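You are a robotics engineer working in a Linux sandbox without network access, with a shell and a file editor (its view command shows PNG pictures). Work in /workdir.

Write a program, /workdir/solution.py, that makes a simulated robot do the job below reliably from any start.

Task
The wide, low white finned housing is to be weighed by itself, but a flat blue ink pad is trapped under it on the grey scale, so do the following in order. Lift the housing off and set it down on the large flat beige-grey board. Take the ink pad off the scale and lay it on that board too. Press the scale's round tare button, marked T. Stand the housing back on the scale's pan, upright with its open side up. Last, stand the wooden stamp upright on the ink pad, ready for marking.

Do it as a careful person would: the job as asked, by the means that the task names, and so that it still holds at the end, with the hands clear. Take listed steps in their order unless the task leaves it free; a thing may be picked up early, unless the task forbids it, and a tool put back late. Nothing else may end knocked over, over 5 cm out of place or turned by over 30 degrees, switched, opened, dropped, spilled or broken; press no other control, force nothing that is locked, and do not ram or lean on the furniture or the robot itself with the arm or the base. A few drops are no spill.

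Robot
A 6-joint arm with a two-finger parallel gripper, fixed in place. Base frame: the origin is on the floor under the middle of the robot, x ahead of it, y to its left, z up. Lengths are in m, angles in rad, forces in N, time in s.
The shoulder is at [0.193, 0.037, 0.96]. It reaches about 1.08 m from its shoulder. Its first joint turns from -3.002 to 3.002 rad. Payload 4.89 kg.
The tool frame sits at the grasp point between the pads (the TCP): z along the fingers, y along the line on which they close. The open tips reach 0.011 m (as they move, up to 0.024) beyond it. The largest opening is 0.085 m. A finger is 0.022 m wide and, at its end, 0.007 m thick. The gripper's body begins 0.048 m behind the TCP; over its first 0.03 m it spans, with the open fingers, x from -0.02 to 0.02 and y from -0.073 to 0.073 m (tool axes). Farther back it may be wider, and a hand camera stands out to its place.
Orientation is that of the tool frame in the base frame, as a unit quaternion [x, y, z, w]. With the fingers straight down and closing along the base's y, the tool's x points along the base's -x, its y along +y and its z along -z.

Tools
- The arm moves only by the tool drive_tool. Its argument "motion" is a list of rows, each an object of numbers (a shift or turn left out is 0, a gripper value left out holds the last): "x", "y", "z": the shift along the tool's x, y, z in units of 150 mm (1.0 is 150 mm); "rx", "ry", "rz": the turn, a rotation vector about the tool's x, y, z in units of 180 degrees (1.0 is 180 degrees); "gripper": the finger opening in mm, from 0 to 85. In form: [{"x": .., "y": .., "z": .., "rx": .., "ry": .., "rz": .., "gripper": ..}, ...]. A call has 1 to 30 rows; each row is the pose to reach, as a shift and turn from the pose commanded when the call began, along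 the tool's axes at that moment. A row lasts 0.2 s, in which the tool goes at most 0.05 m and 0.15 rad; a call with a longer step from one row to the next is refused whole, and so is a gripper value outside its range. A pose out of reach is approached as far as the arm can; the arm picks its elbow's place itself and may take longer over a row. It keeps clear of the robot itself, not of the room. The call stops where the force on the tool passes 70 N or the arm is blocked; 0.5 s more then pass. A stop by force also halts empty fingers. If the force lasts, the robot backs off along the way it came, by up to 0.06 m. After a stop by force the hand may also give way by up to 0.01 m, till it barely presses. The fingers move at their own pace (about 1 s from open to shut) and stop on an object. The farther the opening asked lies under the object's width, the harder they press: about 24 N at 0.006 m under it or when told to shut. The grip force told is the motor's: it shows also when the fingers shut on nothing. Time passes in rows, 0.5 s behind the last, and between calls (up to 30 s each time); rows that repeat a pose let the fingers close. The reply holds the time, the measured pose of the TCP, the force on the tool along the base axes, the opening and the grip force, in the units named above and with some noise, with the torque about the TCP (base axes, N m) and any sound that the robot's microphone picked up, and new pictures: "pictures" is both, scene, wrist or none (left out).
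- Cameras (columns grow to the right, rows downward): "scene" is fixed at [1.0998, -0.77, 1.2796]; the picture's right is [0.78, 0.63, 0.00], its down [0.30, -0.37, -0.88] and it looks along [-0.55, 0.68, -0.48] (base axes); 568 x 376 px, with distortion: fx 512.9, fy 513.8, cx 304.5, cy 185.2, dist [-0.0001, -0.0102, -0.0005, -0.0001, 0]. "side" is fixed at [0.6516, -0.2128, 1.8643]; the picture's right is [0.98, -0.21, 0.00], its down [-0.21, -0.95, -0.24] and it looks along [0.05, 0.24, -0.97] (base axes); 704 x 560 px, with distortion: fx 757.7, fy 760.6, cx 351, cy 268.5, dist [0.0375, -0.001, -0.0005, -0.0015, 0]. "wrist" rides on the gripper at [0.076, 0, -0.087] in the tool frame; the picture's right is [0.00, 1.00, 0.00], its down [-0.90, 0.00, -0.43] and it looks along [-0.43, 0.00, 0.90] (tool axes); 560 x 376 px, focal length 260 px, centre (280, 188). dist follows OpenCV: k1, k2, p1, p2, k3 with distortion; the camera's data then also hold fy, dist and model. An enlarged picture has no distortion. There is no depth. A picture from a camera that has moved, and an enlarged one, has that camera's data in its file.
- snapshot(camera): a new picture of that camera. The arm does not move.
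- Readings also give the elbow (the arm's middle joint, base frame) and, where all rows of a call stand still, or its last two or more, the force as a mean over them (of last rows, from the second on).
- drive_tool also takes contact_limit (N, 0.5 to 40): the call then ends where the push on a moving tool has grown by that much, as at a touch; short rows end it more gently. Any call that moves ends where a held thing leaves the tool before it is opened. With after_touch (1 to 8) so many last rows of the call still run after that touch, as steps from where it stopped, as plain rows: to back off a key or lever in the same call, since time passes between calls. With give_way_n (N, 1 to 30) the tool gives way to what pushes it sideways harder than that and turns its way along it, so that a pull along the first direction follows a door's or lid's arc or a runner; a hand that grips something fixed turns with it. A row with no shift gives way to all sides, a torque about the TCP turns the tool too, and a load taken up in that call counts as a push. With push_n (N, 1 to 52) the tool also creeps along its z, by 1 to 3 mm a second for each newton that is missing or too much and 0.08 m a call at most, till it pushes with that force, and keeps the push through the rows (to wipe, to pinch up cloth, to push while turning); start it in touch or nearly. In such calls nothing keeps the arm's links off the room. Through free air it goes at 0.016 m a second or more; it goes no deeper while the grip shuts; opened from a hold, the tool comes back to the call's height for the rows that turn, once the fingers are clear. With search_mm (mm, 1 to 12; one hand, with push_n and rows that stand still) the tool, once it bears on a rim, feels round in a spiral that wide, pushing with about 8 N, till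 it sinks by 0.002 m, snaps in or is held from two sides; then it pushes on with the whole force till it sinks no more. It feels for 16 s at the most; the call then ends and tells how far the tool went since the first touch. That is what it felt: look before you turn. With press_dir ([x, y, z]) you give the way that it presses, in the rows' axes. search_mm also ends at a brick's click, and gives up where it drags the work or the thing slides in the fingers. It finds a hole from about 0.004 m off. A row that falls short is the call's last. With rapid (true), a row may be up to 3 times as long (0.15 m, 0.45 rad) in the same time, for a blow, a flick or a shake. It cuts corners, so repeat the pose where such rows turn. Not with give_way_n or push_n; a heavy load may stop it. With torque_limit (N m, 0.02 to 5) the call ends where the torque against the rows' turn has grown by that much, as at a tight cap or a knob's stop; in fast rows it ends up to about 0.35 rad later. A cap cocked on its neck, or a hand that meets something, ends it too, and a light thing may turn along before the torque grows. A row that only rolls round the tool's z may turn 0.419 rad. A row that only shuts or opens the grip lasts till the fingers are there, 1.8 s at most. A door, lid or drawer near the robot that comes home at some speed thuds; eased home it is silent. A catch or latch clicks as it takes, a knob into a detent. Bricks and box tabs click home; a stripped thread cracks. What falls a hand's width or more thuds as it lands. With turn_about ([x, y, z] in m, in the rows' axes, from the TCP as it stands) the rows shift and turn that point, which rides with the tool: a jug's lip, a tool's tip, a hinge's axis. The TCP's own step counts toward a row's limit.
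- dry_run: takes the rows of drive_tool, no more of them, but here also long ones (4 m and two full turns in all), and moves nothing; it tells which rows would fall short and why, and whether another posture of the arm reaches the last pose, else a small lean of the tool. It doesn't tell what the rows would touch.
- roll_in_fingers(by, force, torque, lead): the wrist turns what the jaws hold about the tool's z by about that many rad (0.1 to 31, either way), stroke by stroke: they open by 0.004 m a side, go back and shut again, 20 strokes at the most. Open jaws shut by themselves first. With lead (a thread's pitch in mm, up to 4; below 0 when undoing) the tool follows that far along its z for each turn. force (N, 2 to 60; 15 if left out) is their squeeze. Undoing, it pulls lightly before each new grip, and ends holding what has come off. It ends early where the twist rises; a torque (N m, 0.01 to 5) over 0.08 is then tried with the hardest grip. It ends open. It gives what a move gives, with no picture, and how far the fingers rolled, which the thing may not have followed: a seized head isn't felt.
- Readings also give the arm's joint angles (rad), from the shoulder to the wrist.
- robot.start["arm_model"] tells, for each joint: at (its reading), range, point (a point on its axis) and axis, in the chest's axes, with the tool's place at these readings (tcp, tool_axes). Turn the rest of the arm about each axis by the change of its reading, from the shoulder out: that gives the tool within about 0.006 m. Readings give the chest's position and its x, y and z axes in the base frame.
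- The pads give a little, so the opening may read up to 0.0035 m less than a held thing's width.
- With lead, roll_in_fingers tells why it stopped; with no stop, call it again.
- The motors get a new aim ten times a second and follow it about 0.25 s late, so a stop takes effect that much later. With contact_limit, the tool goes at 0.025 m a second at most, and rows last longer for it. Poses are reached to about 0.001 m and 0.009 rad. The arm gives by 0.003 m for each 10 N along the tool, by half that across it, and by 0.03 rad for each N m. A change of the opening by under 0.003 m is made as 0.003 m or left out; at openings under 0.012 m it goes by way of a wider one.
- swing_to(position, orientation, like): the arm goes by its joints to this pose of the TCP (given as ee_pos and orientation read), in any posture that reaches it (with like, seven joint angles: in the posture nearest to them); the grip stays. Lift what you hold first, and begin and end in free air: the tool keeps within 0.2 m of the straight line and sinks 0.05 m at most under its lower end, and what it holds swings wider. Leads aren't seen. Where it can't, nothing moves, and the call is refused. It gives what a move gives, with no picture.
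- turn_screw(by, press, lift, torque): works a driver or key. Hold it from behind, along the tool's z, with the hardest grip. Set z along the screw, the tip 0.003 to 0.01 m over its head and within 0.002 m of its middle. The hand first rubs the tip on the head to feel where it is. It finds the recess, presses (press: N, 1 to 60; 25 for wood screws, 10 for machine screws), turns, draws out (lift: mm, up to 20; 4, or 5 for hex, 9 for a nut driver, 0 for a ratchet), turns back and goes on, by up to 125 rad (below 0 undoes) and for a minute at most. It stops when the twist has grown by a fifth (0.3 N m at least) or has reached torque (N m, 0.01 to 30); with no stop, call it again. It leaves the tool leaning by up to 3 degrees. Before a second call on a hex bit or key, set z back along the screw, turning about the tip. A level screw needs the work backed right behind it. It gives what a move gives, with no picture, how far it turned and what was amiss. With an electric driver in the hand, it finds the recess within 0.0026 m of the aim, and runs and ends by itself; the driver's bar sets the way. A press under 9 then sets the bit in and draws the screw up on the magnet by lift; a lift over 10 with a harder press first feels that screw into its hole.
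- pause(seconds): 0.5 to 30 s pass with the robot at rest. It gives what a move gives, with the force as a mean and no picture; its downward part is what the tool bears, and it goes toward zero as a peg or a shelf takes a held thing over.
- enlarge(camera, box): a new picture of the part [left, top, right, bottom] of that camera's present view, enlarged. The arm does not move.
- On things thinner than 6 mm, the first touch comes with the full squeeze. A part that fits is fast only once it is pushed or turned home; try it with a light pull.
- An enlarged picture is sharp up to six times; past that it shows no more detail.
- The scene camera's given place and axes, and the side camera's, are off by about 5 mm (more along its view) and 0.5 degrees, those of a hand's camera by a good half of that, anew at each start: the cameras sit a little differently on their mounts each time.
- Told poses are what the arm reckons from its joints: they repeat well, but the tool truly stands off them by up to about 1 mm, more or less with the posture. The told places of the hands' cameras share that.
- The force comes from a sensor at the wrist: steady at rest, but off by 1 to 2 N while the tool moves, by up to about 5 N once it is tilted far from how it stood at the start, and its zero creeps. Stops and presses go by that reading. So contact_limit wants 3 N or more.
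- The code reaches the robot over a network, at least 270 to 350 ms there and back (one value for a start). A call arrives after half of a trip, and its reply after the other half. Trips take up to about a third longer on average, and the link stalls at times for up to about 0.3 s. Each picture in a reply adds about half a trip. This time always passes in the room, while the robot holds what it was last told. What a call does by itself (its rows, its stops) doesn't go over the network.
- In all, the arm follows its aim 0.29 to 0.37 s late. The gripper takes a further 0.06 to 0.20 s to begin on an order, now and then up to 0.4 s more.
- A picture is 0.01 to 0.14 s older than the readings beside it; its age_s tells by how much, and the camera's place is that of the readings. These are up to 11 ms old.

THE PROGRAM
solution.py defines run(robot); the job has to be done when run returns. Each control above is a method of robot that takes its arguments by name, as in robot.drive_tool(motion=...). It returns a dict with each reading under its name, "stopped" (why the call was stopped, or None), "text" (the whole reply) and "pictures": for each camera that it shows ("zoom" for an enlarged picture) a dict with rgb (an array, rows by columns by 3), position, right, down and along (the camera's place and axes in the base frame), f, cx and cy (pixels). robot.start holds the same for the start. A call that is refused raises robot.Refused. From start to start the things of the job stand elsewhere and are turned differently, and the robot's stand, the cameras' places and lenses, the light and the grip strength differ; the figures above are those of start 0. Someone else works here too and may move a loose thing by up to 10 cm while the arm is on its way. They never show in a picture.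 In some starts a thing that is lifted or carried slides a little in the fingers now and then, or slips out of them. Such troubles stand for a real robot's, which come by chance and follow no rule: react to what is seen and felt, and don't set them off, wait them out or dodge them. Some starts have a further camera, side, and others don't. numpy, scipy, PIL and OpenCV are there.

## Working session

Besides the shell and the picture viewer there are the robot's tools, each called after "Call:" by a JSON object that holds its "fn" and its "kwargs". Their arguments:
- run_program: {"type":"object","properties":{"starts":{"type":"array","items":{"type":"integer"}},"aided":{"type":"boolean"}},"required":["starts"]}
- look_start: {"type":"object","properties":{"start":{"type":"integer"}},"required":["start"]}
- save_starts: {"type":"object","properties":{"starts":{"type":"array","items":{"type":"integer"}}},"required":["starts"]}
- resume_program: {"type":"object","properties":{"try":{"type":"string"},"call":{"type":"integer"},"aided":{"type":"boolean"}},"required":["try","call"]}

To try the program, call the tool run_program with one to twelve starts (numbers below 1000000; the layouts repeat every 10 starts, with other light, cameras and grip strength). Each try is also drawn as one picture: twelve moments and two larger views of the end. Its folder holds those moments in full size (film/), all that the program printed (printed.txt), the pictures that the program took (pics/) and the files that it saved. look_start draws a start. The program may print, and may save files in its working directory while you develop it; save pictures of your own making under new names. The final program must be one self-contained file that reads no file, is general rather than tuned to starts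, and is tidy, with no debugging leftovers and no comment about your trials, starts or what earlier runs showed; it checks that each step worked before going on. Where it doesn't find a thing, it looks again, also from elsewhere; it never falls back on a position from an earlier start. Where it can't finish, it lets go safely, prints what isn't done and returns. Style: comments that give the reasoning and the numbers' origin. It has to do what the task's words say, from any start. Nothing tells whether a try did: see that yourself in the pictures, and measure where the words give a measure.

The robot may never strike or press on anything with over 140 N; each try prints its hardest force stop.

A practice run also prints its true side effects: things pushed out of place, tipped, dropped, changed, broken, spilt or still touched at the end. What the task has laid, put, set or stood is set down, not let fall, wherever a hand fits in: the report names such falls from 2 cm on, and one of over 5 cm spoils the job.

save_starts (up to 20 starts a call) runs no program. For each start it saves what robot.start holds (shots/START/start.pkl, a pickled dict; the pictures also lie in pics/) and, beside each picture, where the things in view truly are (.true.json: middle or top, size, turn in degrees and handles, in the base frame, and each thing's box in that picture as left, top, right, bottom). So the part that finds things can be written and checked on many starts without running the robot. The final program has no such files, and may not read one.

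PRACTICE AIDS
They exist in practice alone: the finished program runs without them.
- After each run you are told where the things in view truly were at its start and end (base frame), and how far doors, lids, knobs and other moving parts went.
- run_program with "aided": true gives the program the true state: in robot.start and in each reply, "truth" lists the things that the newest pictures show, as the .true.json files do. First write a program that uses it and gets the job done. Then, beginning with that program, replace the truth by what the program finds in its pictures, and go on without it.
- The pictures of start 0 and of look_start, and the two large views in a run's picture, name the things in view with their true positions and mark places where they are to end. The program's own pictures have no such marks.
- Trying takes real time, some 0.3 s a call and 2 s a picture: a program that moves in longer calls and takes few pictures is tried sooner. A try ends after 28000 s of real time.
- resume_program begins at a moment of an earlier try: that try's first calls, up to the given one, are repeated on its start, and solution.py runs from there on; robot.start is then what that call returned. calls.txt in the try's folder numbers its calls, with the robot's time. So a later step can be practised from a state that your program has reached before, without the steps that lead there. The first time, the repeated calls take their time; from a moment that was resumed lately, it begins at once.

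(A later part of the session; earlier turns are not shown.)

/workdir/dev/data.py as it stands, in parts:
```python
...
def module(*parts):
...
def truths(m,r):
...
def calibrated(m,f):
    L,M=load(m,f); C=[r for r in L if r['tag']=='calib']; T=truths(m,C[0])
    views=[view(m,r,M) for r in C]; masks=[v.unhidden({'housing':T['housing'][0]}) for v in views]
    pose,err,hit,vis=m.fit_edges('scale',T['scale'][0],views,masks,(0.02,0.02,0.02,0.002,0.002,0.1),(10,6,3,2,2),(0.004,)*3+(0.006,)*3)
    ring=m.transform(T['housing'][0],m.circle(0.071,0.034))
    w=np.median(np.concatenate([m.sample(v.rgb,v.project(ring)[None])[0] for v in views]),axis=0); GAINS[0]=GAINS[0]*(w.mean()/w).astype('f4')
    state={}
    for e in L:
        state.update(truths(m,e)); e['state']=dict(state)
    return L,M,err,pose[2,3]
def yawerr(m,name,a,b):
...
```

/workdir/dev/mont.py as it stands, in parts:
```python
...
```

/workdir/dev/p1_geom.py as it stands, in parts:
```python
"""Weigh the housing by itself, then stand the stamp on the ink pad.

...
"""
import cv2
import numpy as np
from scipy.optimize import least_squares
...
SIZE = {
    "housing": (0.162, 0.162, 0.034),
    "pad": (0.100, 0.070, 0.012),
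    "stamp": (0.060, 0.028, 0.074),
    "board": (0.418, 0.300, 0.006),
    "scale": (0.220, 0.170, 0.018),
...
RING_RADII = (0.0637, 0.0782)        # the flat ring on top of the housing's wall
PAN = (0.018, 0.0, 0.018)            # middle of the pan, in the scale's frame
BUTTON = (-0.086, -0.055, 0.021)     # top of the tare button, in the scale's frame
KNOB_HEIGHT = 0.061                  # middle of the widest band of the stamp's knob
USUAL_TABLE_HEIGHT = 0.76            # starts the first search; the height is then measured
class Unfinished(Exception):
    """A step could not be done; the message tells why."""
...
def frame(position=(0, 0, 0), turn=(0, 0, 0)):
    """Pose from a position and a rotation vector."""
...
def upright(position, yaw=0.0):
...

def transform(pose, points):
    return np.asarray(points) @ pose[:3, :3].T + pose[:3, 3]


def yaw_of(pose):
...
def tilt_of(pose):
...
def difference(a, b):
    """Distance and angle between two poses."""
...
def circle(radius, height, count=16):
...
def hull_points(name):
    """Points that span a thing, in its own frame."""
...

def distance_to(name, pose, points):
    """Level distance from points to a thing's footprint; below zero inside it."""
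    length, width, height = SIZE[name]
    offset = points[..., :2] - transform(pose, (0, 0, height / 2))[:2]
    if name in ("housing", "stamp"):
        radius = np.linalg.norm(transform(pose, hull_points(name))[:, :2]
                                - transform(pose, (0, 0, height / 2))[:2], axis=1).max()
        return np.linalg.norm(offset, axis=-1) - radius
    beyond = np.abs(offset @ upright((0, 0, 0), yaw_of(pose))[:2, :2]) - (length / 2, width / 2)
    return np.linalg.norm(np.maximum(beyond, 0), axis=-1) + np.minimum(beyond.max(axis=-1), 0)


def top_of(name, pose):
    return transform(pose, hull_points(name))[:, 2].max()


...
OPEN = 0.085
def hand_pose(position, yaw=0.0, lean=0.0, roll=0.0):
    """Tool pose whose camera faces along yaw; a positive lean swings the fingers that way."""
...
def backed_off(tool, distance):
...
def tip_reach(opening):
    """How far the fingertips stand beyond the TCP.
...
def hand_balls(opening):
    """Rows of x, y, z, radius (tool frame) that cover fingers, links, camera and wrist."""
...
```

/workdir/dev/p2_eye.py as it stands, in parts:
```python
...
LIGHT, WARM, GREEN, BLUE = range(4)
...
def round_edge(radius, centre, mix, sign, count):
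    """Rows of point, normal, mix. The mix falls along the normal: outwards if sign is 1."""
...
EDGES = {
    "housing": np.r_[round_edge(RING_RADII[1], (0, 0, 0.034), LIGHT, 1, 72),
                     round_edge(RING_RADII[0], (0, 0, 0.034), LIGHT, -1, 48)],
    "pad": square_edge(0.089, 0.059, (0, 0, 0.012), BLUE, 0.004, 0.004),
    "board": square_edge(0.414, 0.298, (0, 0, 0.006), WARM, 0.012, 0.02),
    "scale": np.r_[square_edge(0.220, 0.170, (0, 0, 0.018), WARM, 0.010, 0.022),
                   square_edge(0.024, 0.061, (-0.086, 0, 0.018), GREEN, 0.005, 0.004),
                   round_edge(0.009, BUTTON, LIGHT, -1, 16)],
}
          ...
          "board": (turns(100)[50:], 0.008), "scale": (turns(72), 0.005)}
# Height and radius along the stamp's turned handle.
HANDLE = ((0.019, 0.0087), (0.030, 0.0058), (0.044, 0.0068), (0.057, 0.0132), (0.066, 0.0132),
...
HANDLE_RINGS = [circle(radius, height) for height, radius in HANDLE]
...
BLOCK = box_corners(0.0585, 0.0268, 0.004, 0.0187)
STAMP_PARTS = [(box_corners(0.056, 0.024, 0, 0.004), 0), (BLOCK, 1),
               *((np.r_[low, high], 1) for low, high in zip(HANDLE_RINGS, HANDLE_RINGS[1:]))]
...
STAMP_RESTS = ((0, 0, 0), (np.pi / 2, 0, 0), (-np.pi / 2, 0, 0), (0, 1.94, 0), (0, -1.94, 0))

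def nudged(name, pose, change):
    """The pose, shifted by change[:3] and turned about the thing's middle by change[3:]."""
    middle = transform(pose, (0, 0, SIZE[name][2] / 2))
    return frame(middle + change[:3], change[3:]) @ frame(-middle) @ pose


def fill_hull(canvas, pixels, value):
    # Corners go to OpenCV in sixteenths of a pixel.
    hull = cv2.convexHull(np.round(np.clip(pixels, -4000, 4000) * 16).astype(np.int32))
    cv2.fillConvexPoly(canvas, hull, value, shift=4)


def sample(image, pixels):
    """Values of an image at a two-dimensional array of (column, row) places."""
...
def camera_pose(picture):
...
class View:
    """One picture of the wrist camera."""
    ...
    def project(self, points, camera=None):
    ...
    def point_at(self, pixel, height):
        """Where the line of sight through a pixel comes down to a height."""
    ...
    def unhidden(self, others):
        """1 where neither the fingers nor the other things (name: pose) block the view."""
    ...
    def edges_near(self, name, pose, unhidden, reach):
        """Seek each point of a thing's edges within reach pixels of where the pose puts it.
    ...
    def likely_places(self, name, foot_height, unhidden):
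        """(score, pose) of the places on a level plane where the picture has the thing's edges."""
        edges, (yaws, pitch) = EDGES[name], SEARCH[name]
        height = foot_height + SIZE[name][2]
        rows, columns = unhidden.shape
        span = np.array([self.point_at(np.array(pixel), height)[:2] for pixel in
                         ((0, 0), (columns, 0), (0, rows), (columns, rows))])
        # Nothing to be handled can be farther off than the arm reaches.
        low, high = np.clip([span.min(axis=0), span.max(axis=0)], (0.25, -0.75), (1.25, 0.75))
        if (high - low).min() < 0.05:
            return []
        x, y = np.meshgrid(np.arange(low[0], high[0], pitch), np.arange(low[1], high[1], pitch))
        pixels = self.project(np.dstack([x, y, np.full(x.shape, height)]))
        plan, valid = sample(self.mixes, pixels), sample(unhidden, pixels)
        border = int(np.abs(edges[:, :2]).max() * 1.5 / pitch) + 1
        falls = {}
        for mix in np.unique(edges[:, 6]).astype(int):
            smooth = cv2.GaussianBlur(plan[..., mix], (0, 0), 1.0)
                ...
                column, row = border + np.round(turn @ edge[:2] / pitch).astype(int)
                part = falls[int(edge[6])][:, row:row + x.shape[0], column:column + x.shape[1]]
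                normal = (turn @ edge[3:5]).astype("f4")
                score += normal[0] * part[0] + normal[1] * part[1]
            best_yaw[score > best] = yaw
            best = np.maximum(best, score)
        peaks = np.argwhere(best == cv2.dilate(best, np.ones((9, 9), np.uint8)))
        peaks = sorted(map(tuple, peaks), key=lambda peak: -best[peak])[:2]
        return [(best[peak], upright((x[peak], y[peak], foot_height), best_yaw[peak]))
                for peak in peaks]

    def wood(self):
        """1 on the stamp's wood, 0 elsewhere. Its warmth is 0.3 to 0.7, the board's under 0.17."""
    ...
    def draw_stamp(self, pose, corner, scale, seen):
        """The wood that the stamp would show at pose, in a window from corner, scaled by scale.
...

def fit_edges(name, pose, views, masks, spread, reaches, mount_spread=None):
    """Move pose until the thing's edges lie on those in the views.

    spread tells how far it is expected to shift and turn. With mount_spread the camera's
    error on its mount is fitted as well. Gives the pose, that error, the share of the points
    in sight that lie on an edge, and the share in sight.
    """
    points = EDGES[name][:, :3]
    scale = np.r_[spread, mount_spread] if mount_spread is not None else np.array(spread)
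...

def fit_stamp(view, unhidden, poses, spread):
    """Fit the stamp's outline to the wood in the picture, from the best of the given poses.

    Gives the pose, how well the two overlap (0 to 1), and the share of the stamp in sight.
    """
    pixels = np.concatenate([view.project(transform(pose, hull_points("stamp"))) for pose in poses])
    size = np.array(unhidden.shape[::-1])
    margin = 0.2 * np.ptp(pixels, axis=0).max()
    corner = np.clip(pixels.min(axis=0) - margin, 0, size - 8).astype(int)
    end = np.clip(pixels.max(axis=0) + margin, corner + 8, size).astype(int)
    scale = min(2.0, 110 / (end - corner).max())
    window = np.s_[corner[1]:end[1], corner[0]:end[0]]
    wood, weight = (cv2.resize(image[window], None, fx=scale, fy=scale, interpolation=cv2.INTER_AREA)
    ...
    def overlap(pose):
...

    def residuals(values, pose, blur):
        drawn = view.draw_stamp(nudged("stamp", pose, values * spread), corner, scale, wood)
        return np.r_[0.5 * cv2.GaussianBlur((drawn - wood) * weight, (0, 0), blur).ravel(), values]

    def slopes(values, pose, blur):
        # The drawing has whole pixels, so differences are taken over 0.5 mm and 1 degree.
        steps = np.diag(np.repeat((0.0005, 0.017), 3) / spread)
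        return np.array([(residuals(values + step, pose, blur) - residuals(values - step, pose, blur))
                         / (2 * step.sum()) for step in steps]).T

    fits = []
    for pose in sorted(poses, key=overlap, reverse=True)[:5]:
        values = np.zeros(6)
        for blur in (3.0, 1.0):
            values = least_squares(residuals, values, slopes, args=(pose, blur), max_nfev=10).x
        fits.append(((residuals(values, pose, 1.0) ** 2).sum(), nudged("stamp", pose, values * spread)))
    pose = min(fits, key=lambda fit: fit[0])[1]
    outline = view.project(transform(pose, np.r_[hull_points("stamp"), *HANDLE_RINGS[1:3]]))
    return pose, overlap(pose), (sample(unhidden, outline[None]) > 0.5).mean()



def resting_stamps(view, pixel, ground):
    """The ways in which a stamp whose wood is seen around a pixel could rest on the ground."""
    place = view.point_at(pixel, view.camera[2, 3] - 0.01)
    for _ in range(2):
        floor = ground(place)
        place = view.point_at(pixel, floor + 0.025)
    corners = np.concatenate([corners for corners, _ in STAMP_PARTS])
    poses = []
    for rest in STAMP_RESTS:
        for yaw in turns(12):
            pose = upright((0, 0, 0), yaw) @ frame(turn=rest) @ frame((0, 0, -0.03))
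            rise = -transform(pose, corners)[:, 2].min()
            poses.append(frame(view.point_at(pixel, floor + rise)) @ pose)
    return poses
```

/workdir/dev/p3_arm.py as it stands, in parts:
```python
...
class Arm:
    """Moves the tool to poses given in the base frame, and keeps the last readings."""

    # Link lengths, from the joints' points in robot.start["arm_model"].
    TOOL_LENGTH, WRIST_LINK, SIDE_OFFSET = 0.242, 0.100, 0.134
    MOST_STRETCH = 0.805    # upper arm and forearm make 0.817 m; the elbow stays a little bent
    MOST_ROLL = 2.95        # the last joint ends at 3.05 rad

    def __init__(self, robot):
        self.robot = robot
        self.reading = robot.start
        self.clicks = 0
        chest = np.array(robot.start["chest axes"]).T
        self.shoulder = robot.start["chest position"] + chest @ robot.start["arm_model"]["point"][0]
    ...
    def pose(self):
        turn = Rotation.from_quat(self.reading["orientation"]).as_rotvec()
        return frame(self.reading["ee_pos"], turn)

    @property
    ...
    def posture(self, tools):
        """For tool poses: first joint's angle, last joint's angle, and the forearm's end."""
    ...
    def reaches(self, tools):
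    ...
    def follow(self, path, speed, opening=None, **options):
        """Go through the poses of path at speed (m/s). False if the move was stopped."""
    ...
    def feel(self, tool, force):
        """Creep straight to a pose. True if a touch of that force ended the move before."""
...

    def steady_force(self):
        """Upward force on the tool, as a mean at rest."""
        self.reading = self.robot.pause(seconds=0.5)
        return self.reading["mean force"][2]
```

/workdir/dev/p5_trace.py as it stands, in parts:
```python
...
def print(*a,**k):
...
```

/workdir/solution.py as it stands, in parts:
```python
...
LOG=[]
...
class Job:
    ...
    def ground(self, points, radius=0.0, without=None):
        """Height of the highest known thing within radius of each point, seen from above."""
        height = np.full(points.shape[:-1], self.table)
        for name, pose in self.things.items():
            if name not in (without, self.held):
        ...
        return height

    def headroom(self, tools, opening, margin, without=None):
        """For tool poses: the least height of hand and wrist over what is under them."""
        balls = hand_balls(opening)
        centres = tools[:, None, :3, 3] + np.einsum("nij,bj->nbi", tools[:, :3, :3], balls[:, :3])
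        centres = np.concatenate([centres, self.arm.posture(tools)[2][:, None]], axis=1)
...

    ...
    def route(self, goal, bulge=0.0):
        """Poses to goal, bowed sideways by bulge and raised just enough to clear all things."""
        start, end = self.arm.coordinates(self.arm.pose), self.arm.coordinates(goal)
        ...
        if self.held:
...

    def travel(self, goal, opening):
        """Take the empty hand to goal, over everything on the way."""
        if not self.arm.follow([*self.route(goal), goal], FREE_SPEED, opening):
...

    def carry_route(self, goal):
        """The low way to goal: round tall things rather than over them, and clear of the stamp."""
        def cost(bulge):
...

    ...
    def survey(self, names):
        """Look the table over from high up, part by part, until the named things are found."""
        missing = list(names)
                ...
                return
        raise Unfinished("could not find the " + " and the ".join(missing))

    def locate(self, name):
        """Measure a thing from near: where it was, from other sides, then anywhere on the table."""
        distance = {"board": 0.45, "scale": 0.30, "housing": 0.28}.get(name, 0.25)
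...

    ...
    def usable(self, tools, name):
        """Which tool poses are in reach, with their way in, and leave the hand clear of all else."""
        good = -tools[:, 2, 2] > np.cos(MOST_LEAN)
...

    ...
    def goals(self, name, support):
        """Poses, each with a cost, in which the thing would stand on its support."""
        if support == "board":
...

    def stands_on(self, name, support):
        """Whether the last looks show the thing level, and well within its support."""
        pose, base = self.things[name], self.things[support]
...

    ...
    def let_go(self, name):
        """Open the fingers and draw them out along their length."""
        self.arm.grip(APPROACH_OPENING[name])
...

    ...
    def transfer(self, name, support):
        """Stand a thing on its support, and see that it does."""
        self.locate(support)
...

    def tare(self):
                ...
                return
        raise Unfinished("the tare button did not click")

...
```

View /workdir/dev/out/a.png

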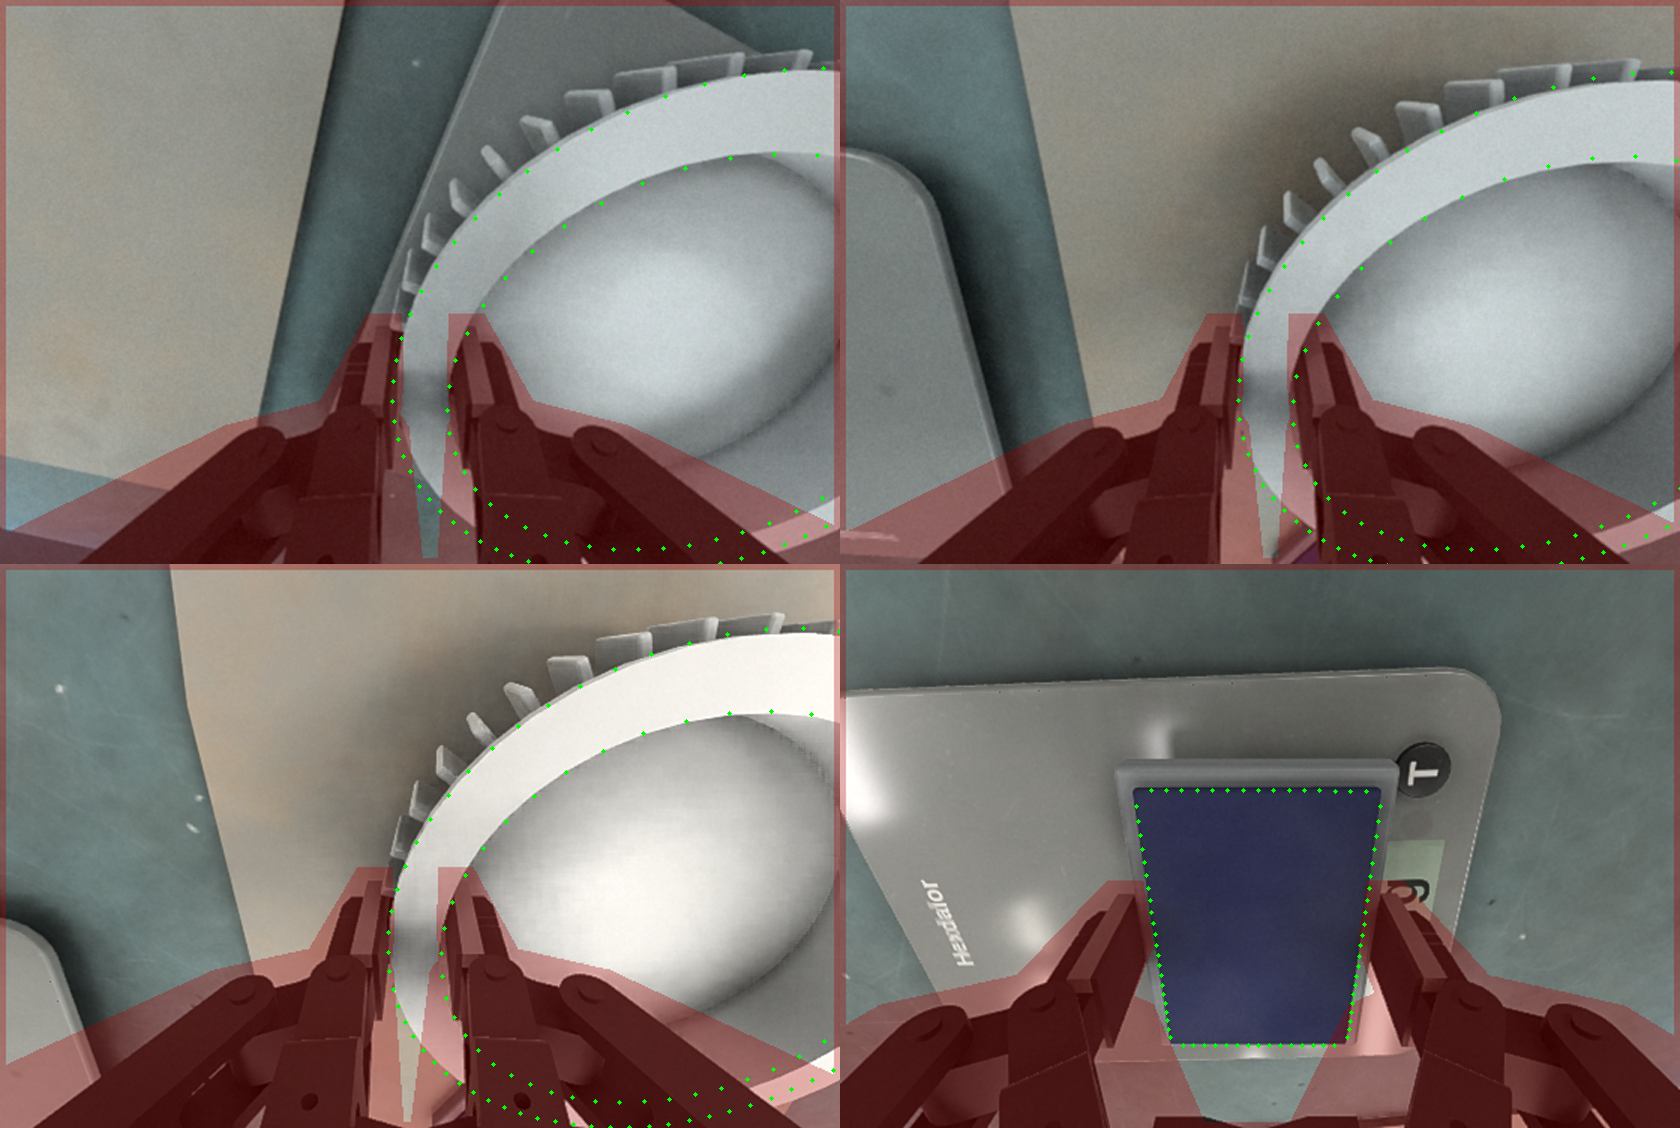

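```bash
cd /workdir && python3 - <<'E'
s=open('dev/p2_eye.py').read()
old=s[s.index('def nudged('):s.index('def fill_hull')]
s=s.replace(old,'''def nudged(pose, pivot, change):
    """The pose, shifted by change[:3] and turned by change[3:] in the frame pivot."""
    return pivot @ frame(change[:3], change[3:6]) @ np.linalg.inv(pivot) @ pose


''')
old=s[s.index('def fit_edges('):s.index('def fit_stamp')]
s=s.replace(old,'''def fit_edges(name, pose, pivot, spread, views, masks):
    """Move pose until the thing's edges lie on those in the views.

    spread tells how far it is expected to shift and turn about pivot. Six more values in it
    have the camera's error on its mount fitted too, and the views corrected by it.
    """
    points = EDGES[name][:, :3]

    def misses(values, found):
        placed = transform(nudged(pose, pivot, values * spread), points)
        if len(values) > 6:
            for view in views:
                view.camera = view.told @ frame(*(values * spread)[6:].reshape(2, 3))
        return np.concatenate([((view.project(placed) - places) * normals).sum(axis=1)
                               for view, (places, normals, _, _) in zip(views, found)])

    def residuals(values, found, sharp, softness):
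        miss = misses(values, found)[sharp]
        # Far misses are other edges, and count only by their logarithm.
        return np.r_[np.sign(miss) * softness * np.sqrt(np.log1p((miss / softness) ** 2)), values]

    # Pixels to the millimetre: the model is true to about 0.7 mm, an edge's place to 1.2 px.
    fineness = 0.001 * views[0].focal / np.linalg.norm(pivot[:3, 3] - views[0].camera[:3, 3])
    tolerance = max(1.2, 0.7 * fineness)
    values = np.zeros(len(spread))
    for reach in np.ceil(tolerance * np.array([8, 4, 2, 1.5])):
        found = [view.edges_near(name, nudged(pose, pivot, values * spread), mask, reach)
                 for view, mask in zip(views, masks)]
        in_sight, sharp = (np.concatenate([item[index] for item in found]) for index in (2, 3))
        values = least_squares(residuals, values, args=(found, sharp, reach / 4), max_nfev=12).x
    hits = (sharp & (np.abs(misses(values, found)) < tolerance)).sum()
    return Fit(nudged(pose, pivot, values * spread), hits / max(in_sight.sum(), 1), in_sight.mean())


''')
s=s.replace('def fit_stamp(view, unhidden, poses, spread):','def fit_stamp(poses, pivots, spread, view, unhidden):')
s=s.replace('''from the best of the given poses.

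    Gives the pose, how well the two overlap (0 to 1), and the share of the stamp in sight.
    """''','''from the best of the given poses."""''')
s=s.replace('def residuals(values, pose, blur):\n        drawn = view.draw_stamp(nudged("stamp", pose, values * spread)','def residuals(values, start, blur):\n        drawn = view.draw_stamp(nudged(*start, values * spread)')
s=s.replace('def slopes(values, pose, blur)','def slopes(values, start, blur)').replace('residuals(values + step, pose, blur) - residuals(values - step, pose, blur)','residuals(values + step, start, blur) - residuals(values - step, start, blur)')
old=s[s.index('    fits = []\n    for pose in sorted'):s.index('def resting_stamps')]
s=s.replace(old,'''    fits = []
    for start in sorted(zip(poses, pivots), key=lambda start: -overlap(start[0]))[:5]:
        values = np.zeros(6)
        for blur in (3.0, 1.0):
            values = least_squares(residuals, values, slopes, args=(start, blur), max_nfev=10).x
        fits.append(((residuals(values, start, 1.0) ** 2).sum(), nudged(*start, values * spread)))
    pose = min(fits, key=lambda fit: fit[0])[1]
    outline = view.project(transform(pose, np.concatenate([BLOCK, *HANDLE_RINGS[1:3]])))
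    return Fit(pose, overlap(pose), (sample(unhidden, outline[None]) > 0.5).mean())


''')
s=s.replace('''def nudged(''','''# A fitted pose, the share of what is in sight that agrees with it, and the share in sight.
Fit = namedtuple("Fit", "pose agreement in_sight")


def nudged(''')
open('dev/p2_eye.py','w').write(s)
s=open('dev/p1_geom.py').read()
s=s.replace('import cv2\n','from collections import namedtuple\n\nimport cv2\n')
s=s.replace('''def distance_to(name''','''def middle_of(name, pose):
    return transform(pose, (0, 0, SIZE[name][2] / 2))


def distance_to(name''')
open('dev/p1_geom.py','w').write(s)
s=open('dev/data.py').read()
s=s.replace("    pose,err,hit,vis=m.fit_edges('scale',T['scale'][0],views,masks,(0.02,0.02,0.02,0.002,0.002,0.1),(10,6,3,2,2),(0.004,)*3+(0.006,)*3)",
"    pose=m.fit_edges('scale',T['scale'][0],T['scale'][0],np.array((0.02,0.02,0.02,0.002,0.002,0.1)+(0.004,)*3+(0.006,)*3),views,masks).pose; err=np.linalg.inv(views[0].told)@views[0].camera")
open('dev/data.py','w').write(s)
E
cat > dev/t_held.py <<'E'
from data import *
import time
m=module('p1_geom.py','p2_eye.py')
np.set_printoptions(precision=1,suppress=True,linewidth=200)
names=sys.argv[1:]
for f in sorted(glob.glob('runs/005_*/log.pkl')):
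    L,M,err,table=calibrated(m,f); inh=None
    for i,e in enumerate(L):
        name=e.get('held')
        if name not in names: inh=None; continue
        v=view(m,e,M,err); T=truths(m,e)
        if name not in T: print('no truth'); continue
        if inh is None:
            p=L[i-1]['state'][name][0].copy(); p[2,3]+=0.022
            if name=='housing': p[2,3]=v.tool[2,3]-0.034
            inh=np.linalg.inv(v.tool)@p
        guess=v.tool@inh; mk=v.unhidden({}); t=time.time()
        if name=='stamp':
            g=[m.frame((0,0,-d))@guess for d in (0,0.01,0.02)]
            q,ov,vis=m.fit_stamp(g,[m.frame(m.transform(x,(0,0,0.061))-v.tool[:3,3])@v.tool for x in g],np.array((0.003,0.002,0.005,0.03,0.1,0.2)),v,mk)
        else:
            q,ov,vis=m.fit_edges(name,guess,v.tool,np.array((0.005,0.002,0.005,0.05,0.1,0.03 if name=='pad' else 1e-4)),[v],[mk])
        mid=(0,0,m.SIZE[name][2]/2)
        tc=T[name][0][:3,3]+mid
        print(f[5:17],i,name,'guess',1000*(m.transform(guess,mid)-tc),'fit',1000*(m.transform(q,mid)-tc),'tilt %.1f (%d) yaw %.1f ov %.2f vis %.2f t %.1f'%(np.degrees(m.tilt_of(q)),T[name][1],yawerr(m,name,q,T[name][0]),ov,vis,time.time()-t))
E
python3 dev/t_held.py housing | awk 'NR%2==0'; python3 dev/t_held.py stamp | awk 'NR%2==0'
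```

```text
005_start0/l 9 housing guess [ 0.1 -2.3 -3. ] fit [ 0.7  0.1 -0.6] tilt 3.2 (3) yaw -0.0 ov 1.00 vis 0.26 t 0.0
005_start0/l 11 housing guess [ 0.2 -2.4 -2.5] fit [0.6 0.2 0.1] tilt 2.7 (2) yaw 0.0 ov 0.94 vis 0.26 t 0.0
005_start0/l 35 housing guess [-1.3  2.4 -2.9] fit [ 0.4  0.9 -0.9] tilt 2.3 (2) yaw -0.0 ov 0.90 vis 0.26 t 0.0
005_start0/l 37 housing guess [-0.8  2.9 -2.2] fit [ 0.7  1.2 -0.2] tilt 2.6 (3) yaw 0.0 ov 0.97 vis 0.26 t 0.0
005_start1/l 9 housing guess [-0.6 -1.9 -2.6] fit [-0.1 -0.9 -1.3] tilt 3.0 (3) yaw -0.0 ov 0.94 vis 0.26 t 0.0
005_start1/l 11 housing guess [-0.9 -1.7 -2.3] fit [-0.7 -0.9 -1.5] tilt 2.7 (3) yaw 0.0 ov 0.94 vis 0.27 t 0.0
005_start1/l 29 housing guess [-0.3  2.4 -2.3] fit [ 0.7  0.4 -0.7] tilt 2.7 (3) yaw -0.0 ov 0.81 vis 0.26 t 0.0
005_start1/l 31 housing guess [ 0.5  2.4 -2.3] fit [ 1.4  0.4 -0.7] tilt 3.1 (3) yaw 0.0 ov 0.81 vis 0.27 t 0.0
005_start14/ 9 housing guess [ 0.1  2.6 -2.4] fit [-0.2 -0.1 -1. ] tilt 3.3 (3) yaw 0.0 ov 0.93 vis 0.25 t 0.0
005_start14/ 11 housing guess [ 0.8  2.9 -2.1] fit [ 0.   0.3 -0.7] tilt 3.1 (3) yaw -0.0 ov 0.93 vis 0.25 t 0.0
005_start14/ 29 housing guess [ 0.8  2.8 -3.4] fit [ 1.4  0.5 -0.4] tilt 2.7 (2) yaw 0.0 ov 1.00 vis 0.27 t 0.0
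005_start14/ 31 housing guess [ 0.8  2.1 -3.3] fit [ 1.2 -0.3 -0.4] tilt 3.1 (3) yaw 0.0 ov 0.97 vis 0.27 t 0.0
005_start2/l 9 housing guess [ 0.5  2.1 -3. ] fit [ 1.1 -0.8 -0.1] tilt 3.2 (3) yaw -0.0 ov 0.85 vis 0.28 t 0.0
005_start2/l 11 housing guess [ 0.2  2.5 -2.8] fit [ 0.6 -0.4  0.2] tilt 2.9 (3) yaw 0.0 ov 0.91 vis 0.28 t 0.0
005_start2/l 29 housing guess [ 14.8 -34.1  21.3] fit [ 15.2 -33.9  18.9] tilt 4.0 (0) yaw -0.0 ov 0.20 vis 0.33 t 0.0
005_start2/l 34 housing guess [-0.6 -1.4 -3.5] fit [-0.  -0.6  0.8] tilt 4.5 (3) yaw 0.0 ov 0.90 vis 0.26 t 0.0
005_start2/l 36 housing guess [-0.1 -2.  -4.3] fit [ 0.3 -1.  -0.7] tilt 3.4 (3) yaw -0.0 ov 0.81 vis 0.27 t 0.0
005_start3/l 9 housing guess [-0.2 -3.  -2.9] fit [-1.1 -0.2  0.4] tilt 3.0 (3) yaw -0.0 ov 0.97 vis 0.27 t 0.0
005_start3/l 11 housing guess [ 0.1 -3.4 -1.8] fit [-0.1  0.1  0.7] tilt 3.0 (3) yaw -0.0 ov 0.84 vis 0.26 t 0.0
005_start3/l 29 housing guess [-0.6  2.7 -3.6] fit [ 0.4 -0.8  0.1] tilt 2.7 (2) yaw 0.0 ov 0.91 vis 0.27 t 0.0
005_start3/l 31 housing guess [-1.8  2.3 -1.9] fit [ 0.3 -1.6  0.2] tilt 3.1 (3) yaw -0.0 ov 0.91 vis 0.27 t 0.0
005_start5/l 9 housing guess [ 0.5  2.1 -3. ] fit [-0.7  0.2 -1.3] tilt 3.3 (3) yaw 0.0 ov 0.88 vis 0.27 t 0.0
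005_start5/l 11 housing guess [ 0.5  2.8 -3.3] fit [-0.8  0.9 -1.7] tilt 3.1 (3) yaw -0.0 ov 0.91 vis 0.27 t 0.0
005_start5/l 29 housing guess [ 1.1  2.5 -3. ] fit [ 1.6 -0.1 -1.6] tilt 3.1 (3) yaw 0.0 ov 0.94 vis 0.27 t 0.0
005_start5/l 31 housing guess [ 0.9  2.2 -3. ] fit [ 1.5 -0.4 -1.6] tilt 3.1 (3) yaw -0.0 ov 0.97 vis 0.27 t 0.0
005_start6/l 9 housing guess [ 0.1  3.8 -3.1] fit [-0.2  1.8 -0.5] tilt 3.2 (3) yaw 0.0 ov 0.90 vis 0.26 t 0.0
005_start6/l 11 housing guess [ 0.7  3.5 -3.4] fit [ 0.4  1.5 -0.8] tilt 3.1 (3) yaw -0.0 ov 0.90 vis 0.26 t 0.0
005_start6/l 32 housing guess [ 1.2  2.6 -2.4] fit [ 1.2  0.9 -1. ] tilt 2.5 (2) yaw 0.0 ov 0.91 vis 0.29 t 0.0
005_start6/l 34 housing guess [ 1.6  2.2 -1.6] fit [ 1.5  0.5 -0.2] tilt 2.9 (3) yaw 0.0 ov 0.97 vis 0.29 t 0.0
005_start7/l 9 housing guess [ 1.   2.9 -2.1] fit [ 0.3 -0.  -0.7] tilt 2.6 (2) yaw 0.0 ov 0.85 vis 0.28 t 0.0
005_start7/l 11 housing guess [ 1.2  3.5 -1.7] fit [ 0.5  0.5 -0.2] tilt 3.1 (3) yaw 0.0 ov 0.82 vis 0.28 t 0.0
005_start7/l 29 housing guess [-0.2  1.4 -2.3] fit [ 0.6 -0.4 -0.6] tilt 2.8 (3) yaw 0.0 ov 0.88 vis 0.27 t 0.0
005_start7/l 31 housing guess [0.5 1.1 1.1] fit [ 1.1 -0.9 -0.5] tilt 2.8 (3) yaw -0.0 ov 0.97 vis 0.29 t 0.0
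005_start8/l 9 housing guess [ 0.4  2.6 -2.7] fit [1.6 0.  0.5] tilt 3.0 (3) yaw 0.0 ov 1.00 vis 0.27 t 0.0
005_start8/l 11 housing guess [-0.6  2.3 -2.4] fit [ 0.9 -0.   0.5] tilt 3.4 (3) yaw -0.0 ov 0.94 vis 0.27 t 0.0
005_start8/l 29 housing guess [ 2.4 -2.7 -3.2] fit [1.3 0.7 0.1] tilt 2.6 (2) yaw -0.0 ov 0.94 vis 0.26 t 0.0
005_start8/l 31 housing guess [ 1.7 -3.5 -3.4] fit [ 0.6  0.  -0. ] tilt 2.9 (3) yaw 0.0 ov 0.94 vis 0.26 t 0.0
005_start9/l 9 housing guess [-0.8  3.1 -3.1] fit [-0.5 -1.5 -2.4] tilt 2.4 (2) yaw -0.0 ov 1.00 vis 0.28 t 0.0
005_start9/l 11 housing guess [-0.9  3.5 -2.5] fit [-0.6 -1.  -1.9] tilt 3.0 (3) yaw 0.0 ov 0.94 vis 0.28 t 0.0
005_start9/l 29 housing guess [ 0.9  2.5 -3.3] fit [ 0.9 -0.7 -5.3] tilt 1.0 (2) yaw -0.0 ov 0.88 vis 0.28 t 0.0
005_start9/l 31 housing guess [ 0.7  2.7 -3.3] fit [ 0.7 -0.4 -4.9] tilt 1.1 (3) yaw 0.0 ov 0.91 vis 0.27 t 0.0
005_start0/l 44 stamp guess [-0.4  0.5 -0.9] fit [ 0.2  1.3 -0.4] tilt 0.8 (0) yaw 0.5 ov 0.96 vis 0.97 t 0.3
005_start0/l 46 stamp guess [ 0.2  1.  -0.2] fit [1.  1.2 0.3] tilt 0.0 (1) yaw 0.1 ov 0.96 vis 0.97 t 0.2
005_start1/l 38 stamp guess [-0.3  1.1  1.5] fit [ 1.5  0.8 -1.3] tilt 1.1 (0) yaw 0.7 ov 0.96 vis 1.00 t 0.2
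005_start1/l 40 stamp guess [0.6 0.2 5.3] fit [ 1.9 -0.4 -1.4] tilt 1.2 (1) yaw 1.8 ov 0.95 vis 1.00 t 0.2
005_start14/ 38 stamp guess [ 0.3  1.2 -0.8] fit [ 0.4  0.5 -0.7] tilt 0.6 (1) yaw 0.7 ov 0.96 vis 1.00 t 0.2
005_start14/ 40 stamp guess [ 0.8  0.9 -1.1] fit [ 0.2  0.6 -1. ] tilt 0.8 (1) yaw 0.1 ov 0.96 vis 1.00 t 0.2
005_start2/l 43 stamp guess [-0.6 -0.7  0. ] fit [-0.6 -1.  -0.7] tilt 0.0 (0) yaw -1.0 ov 0.97 vis 0.95 t 0.3
005_start2/l 45 stamp guess [-0.1 -0.3  1. ] fit [-0.2 -1.   0.8] tilt 0.6 (0) yaw -1.4 ov 0.97 vis 0.95 t 0.2
005_start3/l 38 stamp guess [-0.3  0.2 -0.5] fit [-0.9 -1.   1.4] tilt 0.8 (0) yaw -0.8 ov 0.96 vis 0.95 t 0.2
005_start3/l 40 stamp guess [-0.3 -0.2 -0.6] fit [ 0.2 -1.6  1.2] tilt 1.2 (0) yaw -0.6 ov 0.96 vis 0.95 t 0.2
005_start5/l 38 stamp guess [0.3 0.1 0. ] fit [-0.4  0.5  0.5] tilt 1.5 (1) yaw -0.6 ov 0.96 vis 0.95 t 0.2
005_start5/l 40 stamp guess [-0.2  0.1  0.1] fit [-0.5  0.7  0.4] tilt 1.2 (0) yaw -0.8 ov 0.97 vis 0.95 t 0.2
005_start6/l 41 stamp guess [ 0.4 -0.5  1.3] fit [ 0.6  1.  -0.6] tilt 0.6 (0) yaw -0.7 ov 0.97 vis 0.95 t 0.2
005_start6/l 46 stamp guess [ 0.  0. -7.] fit [ 0.6  0.7 -0.5] tilt 1.4 (1) yaw -1.2 ov 0.96 vis 0.95 t 0.2
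005_start6/l 48 stamp guess [ 1.5 -0.1 -7.4] fit [ 1.3  0.7 -0.7] tilt 0.7 (1) yaw -1.5 ov 0.96 vis 0.95 t 0.2
005_start7/l 37 stamp guess [0. 0. 0.] fit [-0.2  0.1  0.4] tilt 0.7 (0) yaw 0.6 ov 0.97 vis 0.90 t 0.5
005_start7/l 39 stamp guess [ 2.7 -0.1 21.7] fit [-0.2 -0.7  0.6] tilt 1.0 (2) yaw -0.3 ov 0.97 vis 0.97 t 0.6
005_start8/l 37 stamp guess [0. 0. 2.] fit [-0.7  0.6  1.6] tilt 0.3 (0) yaw -0.4 ov 0.97 vis 0.95 t 0.4
005_start8/l 39 stamp guess [0.5 0.  1.3] fit [-0.5  0.8  1. ] tilt 0.4 (0) yaw 0.5 ov 0.97 vis 0.95 t 0.5
005_start9/l 37 stamp guess [0. 0. 0.] fit [-0.3  0.4 -1.6] tilt 1.6 (0) yaw 0.6 ov 0.96 vis 1.00 t 0.3
005_start9/l 39 stamp guess [ 0.4 -0.5 -0.2] fit [-0.4 -1.1 -1.5] tilt 1.8 (0) yaw -0.3 ov 0.96 vis 0.97 t 0.3
```

```bash
cd /workdir && python3 - <<'E'
s=open('dev/p2_eye.py').read()
s=s[:s.index('def resting_stamps')]
s+='''def find_flat(name, view, unhidden, last, table):
    """Pose of the housing, pad, board or scale at rest, tried first where it last was; or None."""
    # Board and scale lie flat on the table; the other two may have come to rest across a step.
    tilt = 0.15 if name in ("housing", "pad") else 0.003
    # The round housing shows no turn.
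    spread = np.array([0.02, 0.02, 0.01, tilt, tilt, 1e-4 if name == "housing" else 0.2])

    def best_of(poses):
        fits = [fit_edges(name, pose, frame(middle_of(name, pose)), spread, [view], [unhidden])
                for pose in poses]
        # The right pose puts 88 to 100 % of the points in sight on an edge, a wrong one 80 at most.
        fits = [fit for fit in fits if fit.agreement > 0.82 and fit.in_sight > LEAST_IN_SIGHT[name]
                and (name != "pad" or view.shows_felt(fit.pose, unhidden))]
        return max(fits, key=lambda fit: fit.agreement * fit.in_sight, default=None)

    fit = best_of([] if last is None else [last]) or best_of(
        [pose for height in FOOT_HEIGHTS[name]
         for pose in view.likely_places(name, table + height, unhidden)])
    return fit and fit.pose


def find_stamp(view, others, ground):
    """Pose of the stamp, standing or lying on the ground (a function of the place); or None."""
    _, _, sizes, pixels = cv2.connectedComponentsWithStats((view.wood() > 0.5).astype(np.uint8))
    corners = np.concatenate([corners for corners, _ in STAMP_PARTS])
    eye = view.camera[:3, 3]
    for blob in 1 + np.argsort(-sizes[1:, cv2.CC_STAT_AREA])[:4]:
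        floor = ground(np.zeros(3))
        for _ in range(2):
            floor = ground(view.point_at(pixels[blob], floor + 0.025))
        place = view.point_at(pixels[blob], floor + 0.025)
        area = sizes[blob, cv2.CC_STAT_AREA] * ((place - eye) @ view.camera[:3, 2] / view.focal) ** 2
        # From any side the stamp shows 11 to 35 square centimetres of wood.
        if not (0.0008 < area < 0.0045 and np.array_equal(np.clip(place[:2], *WORK_AREA), place[:2])):
            continue
        poses = []
        for rest in STAMP_RESTS:
            for yaw in turns(12):
                pose = upright((0, 0, 0), yaw) @ frame(turn=rest) @ frame((0, 0, -0.03))
                rise = -transform(pose, corners)[:, 2].min()
                poses.append(frame(view.point_at(pixels[blob], floor + rise)) @ pose)
        nearer = {name: pose for name, pose in others.items()
                  if distance_to(name, pose, eye) < np.linalg.norm((place - eye)[:2])}
        fit = fit_stamp(poses, [frame(middle_of("stamp", pose)) for pose in poses],
                        np.array([0.02, 0.02, 0.002, 0.07, 0.07, 0.5]), view, view.unhidden(nearer))
        # A part of a standing stamp can pass for a lying one, so all of it has to be in sight.
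        if fit.agreement > 0.8 and fit.in_sight > 0.94:
            return fit.pose
    return None


def find_held(name, view, in_hand):
    """Pose in the tool frame of a held thing, which may have slid and swung; or None."""
    unhidden = view.unhidden({})
    starts = [(frame((0, 0, -slide)) @ view.tool, swing) for slide in (0, 0.01, 0.02)
              for swing in ((0, 0, 0), (0, 0.3, 0), (0, -0.3, 0), (0, 0.7, 0), (0, -0.7, 0),
                            (0.15, 0, 0), (-0.15, 0, 0))]
    poses = [pivot @ frame(turn=swing) @ in_hand for pivot, swing in starts]
    pivots = [pivot for pivot, _ in starts]
    if name == "stamp":
        fit = fit_stamp(poses, pivots, np.array([0.003, 0.002, 0.005, 0.03, 0.1, 0.2]), view, unhidden)
        good = fit.agreement > 0.85 and fit.in_sight > 0.6
    else:
        spread = np.array([0.005, 0.002, 0.005, 0.05, 0.1, 0.03 if name == "pad" else 1e-4])
        fits = (fit_edges(name, *start, spread, [view], [unhidden]) for start in zip(poses, pivots))
        fit = next(fits)
        if fit.agreement < 0.75:
            fit = max(fit, *fits, key=lambda fit: fit.agreement * fit.in_sight)
        # Of the held housing only a quarter is in the picture.
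        good = fit.agreement > 0.7 and fit.in_sight > 0.18
    return np.linalg.inv(view.tool) @ fit.pose if good else None


class Eye:
    """The wrist camera, with what has been learnt of its mounting and its colours."""

    def __init__(self, robot):
        self.robot = robot
        self.mount = np.linalg.inv(tool_pose(robot.start)) @ camera_pose(robot.start["pictures"]["wrist"])
        self.mount_error = np.eye(4)
        self.gains = np.ones(3, "f4")

    def picture(self, opening):
        return View(self.robot.snapshot(camera="wrist")["pictures"]["wrist"], self, opening)

    def calibrate(self, views, scale, housing):
        """Learn the mount's error from views of the scale, and white from the housing's ring.

        Gives the scale's true pose, or None if the views do not agree.
        """
        # The mount is told to about 3 mm and 0.3 degrees.
        spread = np.array([0.02, 0.02, 0.02, 0.002, 0.002, 0.1, *[0.004] * 3, *[0.006] * 3])
        masks = [view.unhidden({"housing": housing}) for view in views]
        fit = fit_edges("scale", scale, scale, spread, views, masks)
        if fit.agreement < 0.85:
            return None
        self.mount_error = np.linalg.inv(views[0].told) @ views[0].camera
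        ring = transform(housing, circle(np.mean(RING_RADII), SIZE["housing"][2]))
        white = np.median(np.concatenate([sample(view.rgb, view.project(ring)[None])[0]
                                          for view in views]), axis=0)
        self.gains = self.gains * white.mean() / white
        return fit.pose
'''
s=s.replace('''        """(score, pose) of the places on a level plane where the picture has the thing's edges."""''','''        """The two poses on a level plane at which the picture best shows the thing's edges."""''')
s=s.replace('''        return [(best[peak], upright((x[peak], y[peak], foot_height), best_yaw[peak]))
                for peak in peaks]
''','''        return [upright((x[peak], y[peak], foot_height), best_yaw[peak]) for peak in peaks]

    def shows_felt(self, pose, unhidden):
        """Whether blue lies inside the pad's edges. The felt's blueness is 0.4 to 0.5."""
        pixels = self.project(transform(pose, EDGES["pad"][:, :3] - 0.005 * EDGES["pad"][:, 3:6]))[None]
        hues = sample(self.hues, pixels)[sample(unhidden, pixels) > 0.5]
        # The table and the floor are bluish too, but by their lack of red.
        return len(hues) > 0 and np.median(hues[:, BLUE] - hues[:, GREEN]) > 0.4
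''')
s=s.replace('''        # Nothing to be handled can be farther off than the arm reaches.
        low, high = np.clip([span.min(axis=0), span.max(axis=0)], (0.25, -0.75), (1.25, 0.75))
''','''        low, high = np.clip([span.min(axis=0), span.max(axis=0)], *WORK_AREA)
''')
s=s.replace('''# Height and radius along the stamp's turned''','''WORK_AREA = ((0.25, -0.75), (1.25, 0.75))       # least and greatest x and y that the arm reaches
# Heights over the table at which to search: on table or board, on the scale, on the pad on that.
FOOT_HEIGHTS = {"housing": (0.003, 0.018, 0.030), "pad": (0.003, 0.018), "board": (0,), "scale": (0,)}
# The share of its edges that has to be in sight to fix a thing; three sides of a rectangle.
LEAST_IN_SIGHT = {"housing": 0.6, "pad": 0.55, "board": 0.55, "scale": 0.42}
# Height and radius along the stamp's turned''')
open('dev/p2_eye.py','w').write(s)

s=open('dev/p1_geom.py').read()
s=s.replace('''def transform(pose''','''def tool_pose(reading):
    return frame(reading["ee_pos"], Rotation.from_quat(reading["orientation"]).as_rotvec())


def transform(pose''')
s=s.replace("transform(pose, (0, 0, height / 2))[:2]\n    if","middle_of(name, pose)[:2]\n    if")
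old=s[s.index('def distance_to'):s.index('def top_of')]
s=s.replace(old,'''def distance_to(name, pose, points):
    """Level distance from points to a thing's footprint; below zero inside it."""
    middle = middle_of(name, pose)[:2]
    offset = points[..., :2] - middle
    if name in ("housing", "stamp"):
        radius = np.linalg.norm(transform(pose, hull_points(name))[:, :2] - middle, axis=1).max()
        return np.linalg.norm(offset, axis=-1) - radius
    beyond = np.abs(offset @ upright((0, 0, 0), yaw_of(pose))[:2, :2]) - np.divide(SIZE[name][:2], 2)
    return np.linalg.norm(np.maximum(beyond, 0), axis=-1) + np.minimum(beyond.max(axis=-1), 0)


''')
s+='''

# A way to hold a thing: the tool's pose in its frame, its width between the jaws, and a cost.
Grip = namedtuple("Grip", "pose width cost")


def approach_opening(width):
    """The opening that leaves 0.014 m on each side of a thing, as far as the jaws go."""
    return min(width + 0.028, OPEN)


def grips(name):
    """All the ways to hold a thing."""
    def at(point, width, depth, cost, yaw=0.0, lean=0.0):
        # The shut fingertips end depth beyond the point.
        return Grip(hand_pose(point, yaw, lean) @ frame((0, 0, depth - tip_reach(width))), width, cost)

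    if name == "housing":
        # Far too wide for the jaws, so they pinch its wall with the fins, 0.018 m thick. The tips
        # end 0.004 m over the bowl's floor.
        radius = RING_RADII[0] + 0.009
        return [at((radius * np.cos(angle), radius * np.sin(angle), 0.010), 0.018, 0, 0, angle + side)
                for angle in turns(16) for side in (-np.pi / 2, np.pi / 2)]
    if name == "pad":
        # Only its width fits the jaws. Best is the middle, the tips just over what it lies on.
        return [at((along, 0, height), SIZE["pad"][1], 0, 60 * abs(along) + 200 * height, yaw)
                for along in (0, -0.012, 0.012, -0.024, 0.024) for height in (0.0025, 0.006)
                for yaw in (0, np.pi)]
    # The knob is round, so any side will do. Leaning gives more reach, and lets a lying stamp be
    # turned upright; that takes the very tips, for the table is close under them.
    by_knob = [at((0, 0, KNOB_HEIGHT), 0.027, depth, cost, yaw, lean)
               for yaw in turns(24) for lean in np.radians(np.arange(-120, 121, 7.5))
               for depth, cost in ((0.023, 0), (0.006, 2))]
    # A lying stamp also fits the jaws from foot to top, which helps at the edge of the reach.
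    length = SIZE["stamp"][2]
    return by_knob + [Grip(upright((0, 0, length / 2), yaw) @ frame(turn=(side, 0, 0))
                           @ frame((0, 0, 0.004 - tip_reach(length))), length, 4)
                      for yaw in turns(24) for side in (-np.pi / 2, np.pi / 2)]
'''
open('dev/p1_geom.py','w').write(s)
s=open('dev/p3_arm.py').read()
s=s.replace('''        turn = Rotation.from_quat(self.reading["orientation"]).as_rotvec()
        return frame(self.reading["ee_pos"], turn)
''','''        return tool_pose(self.reading)
''')
s=s[:s.index('\n    def steady_force')]
open('dev/p3_arm.py','w').write(s)
E
cp dev/p4_job.py dev/p4_job_old.py
cat > dev/p4_job.py <<'E'


# ---------------------------------------------------------------------------- the job

FREE_SPEED, CARRY_SPEED = 0.2, 0.07     # m/s; a thing that slips out at 0.07 lands where it is
STANDOFF = 0.06             # from here the camera sees the whole thing between the fingers
CARRY_GAP = 0.02            # a carried thing clears the ground by this, so a slip is a short fall
ROUTE_STEP, LEG = 0.008, 10     # a route's poses are this far apart; a leg has so many of them
MOST_LEAN = np.radians(62)  # farther, and the wrist nears the pose where two of its axes align
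ATTEMPTS = 6


class Job:
    def __init__(self, robot):
        self.arm = Arm(robot)
        self.eye = Eye(robot)
        self.things = {}                # name: pose where it was last seen
        self.table = USUAL_TABLE_HEIGHT
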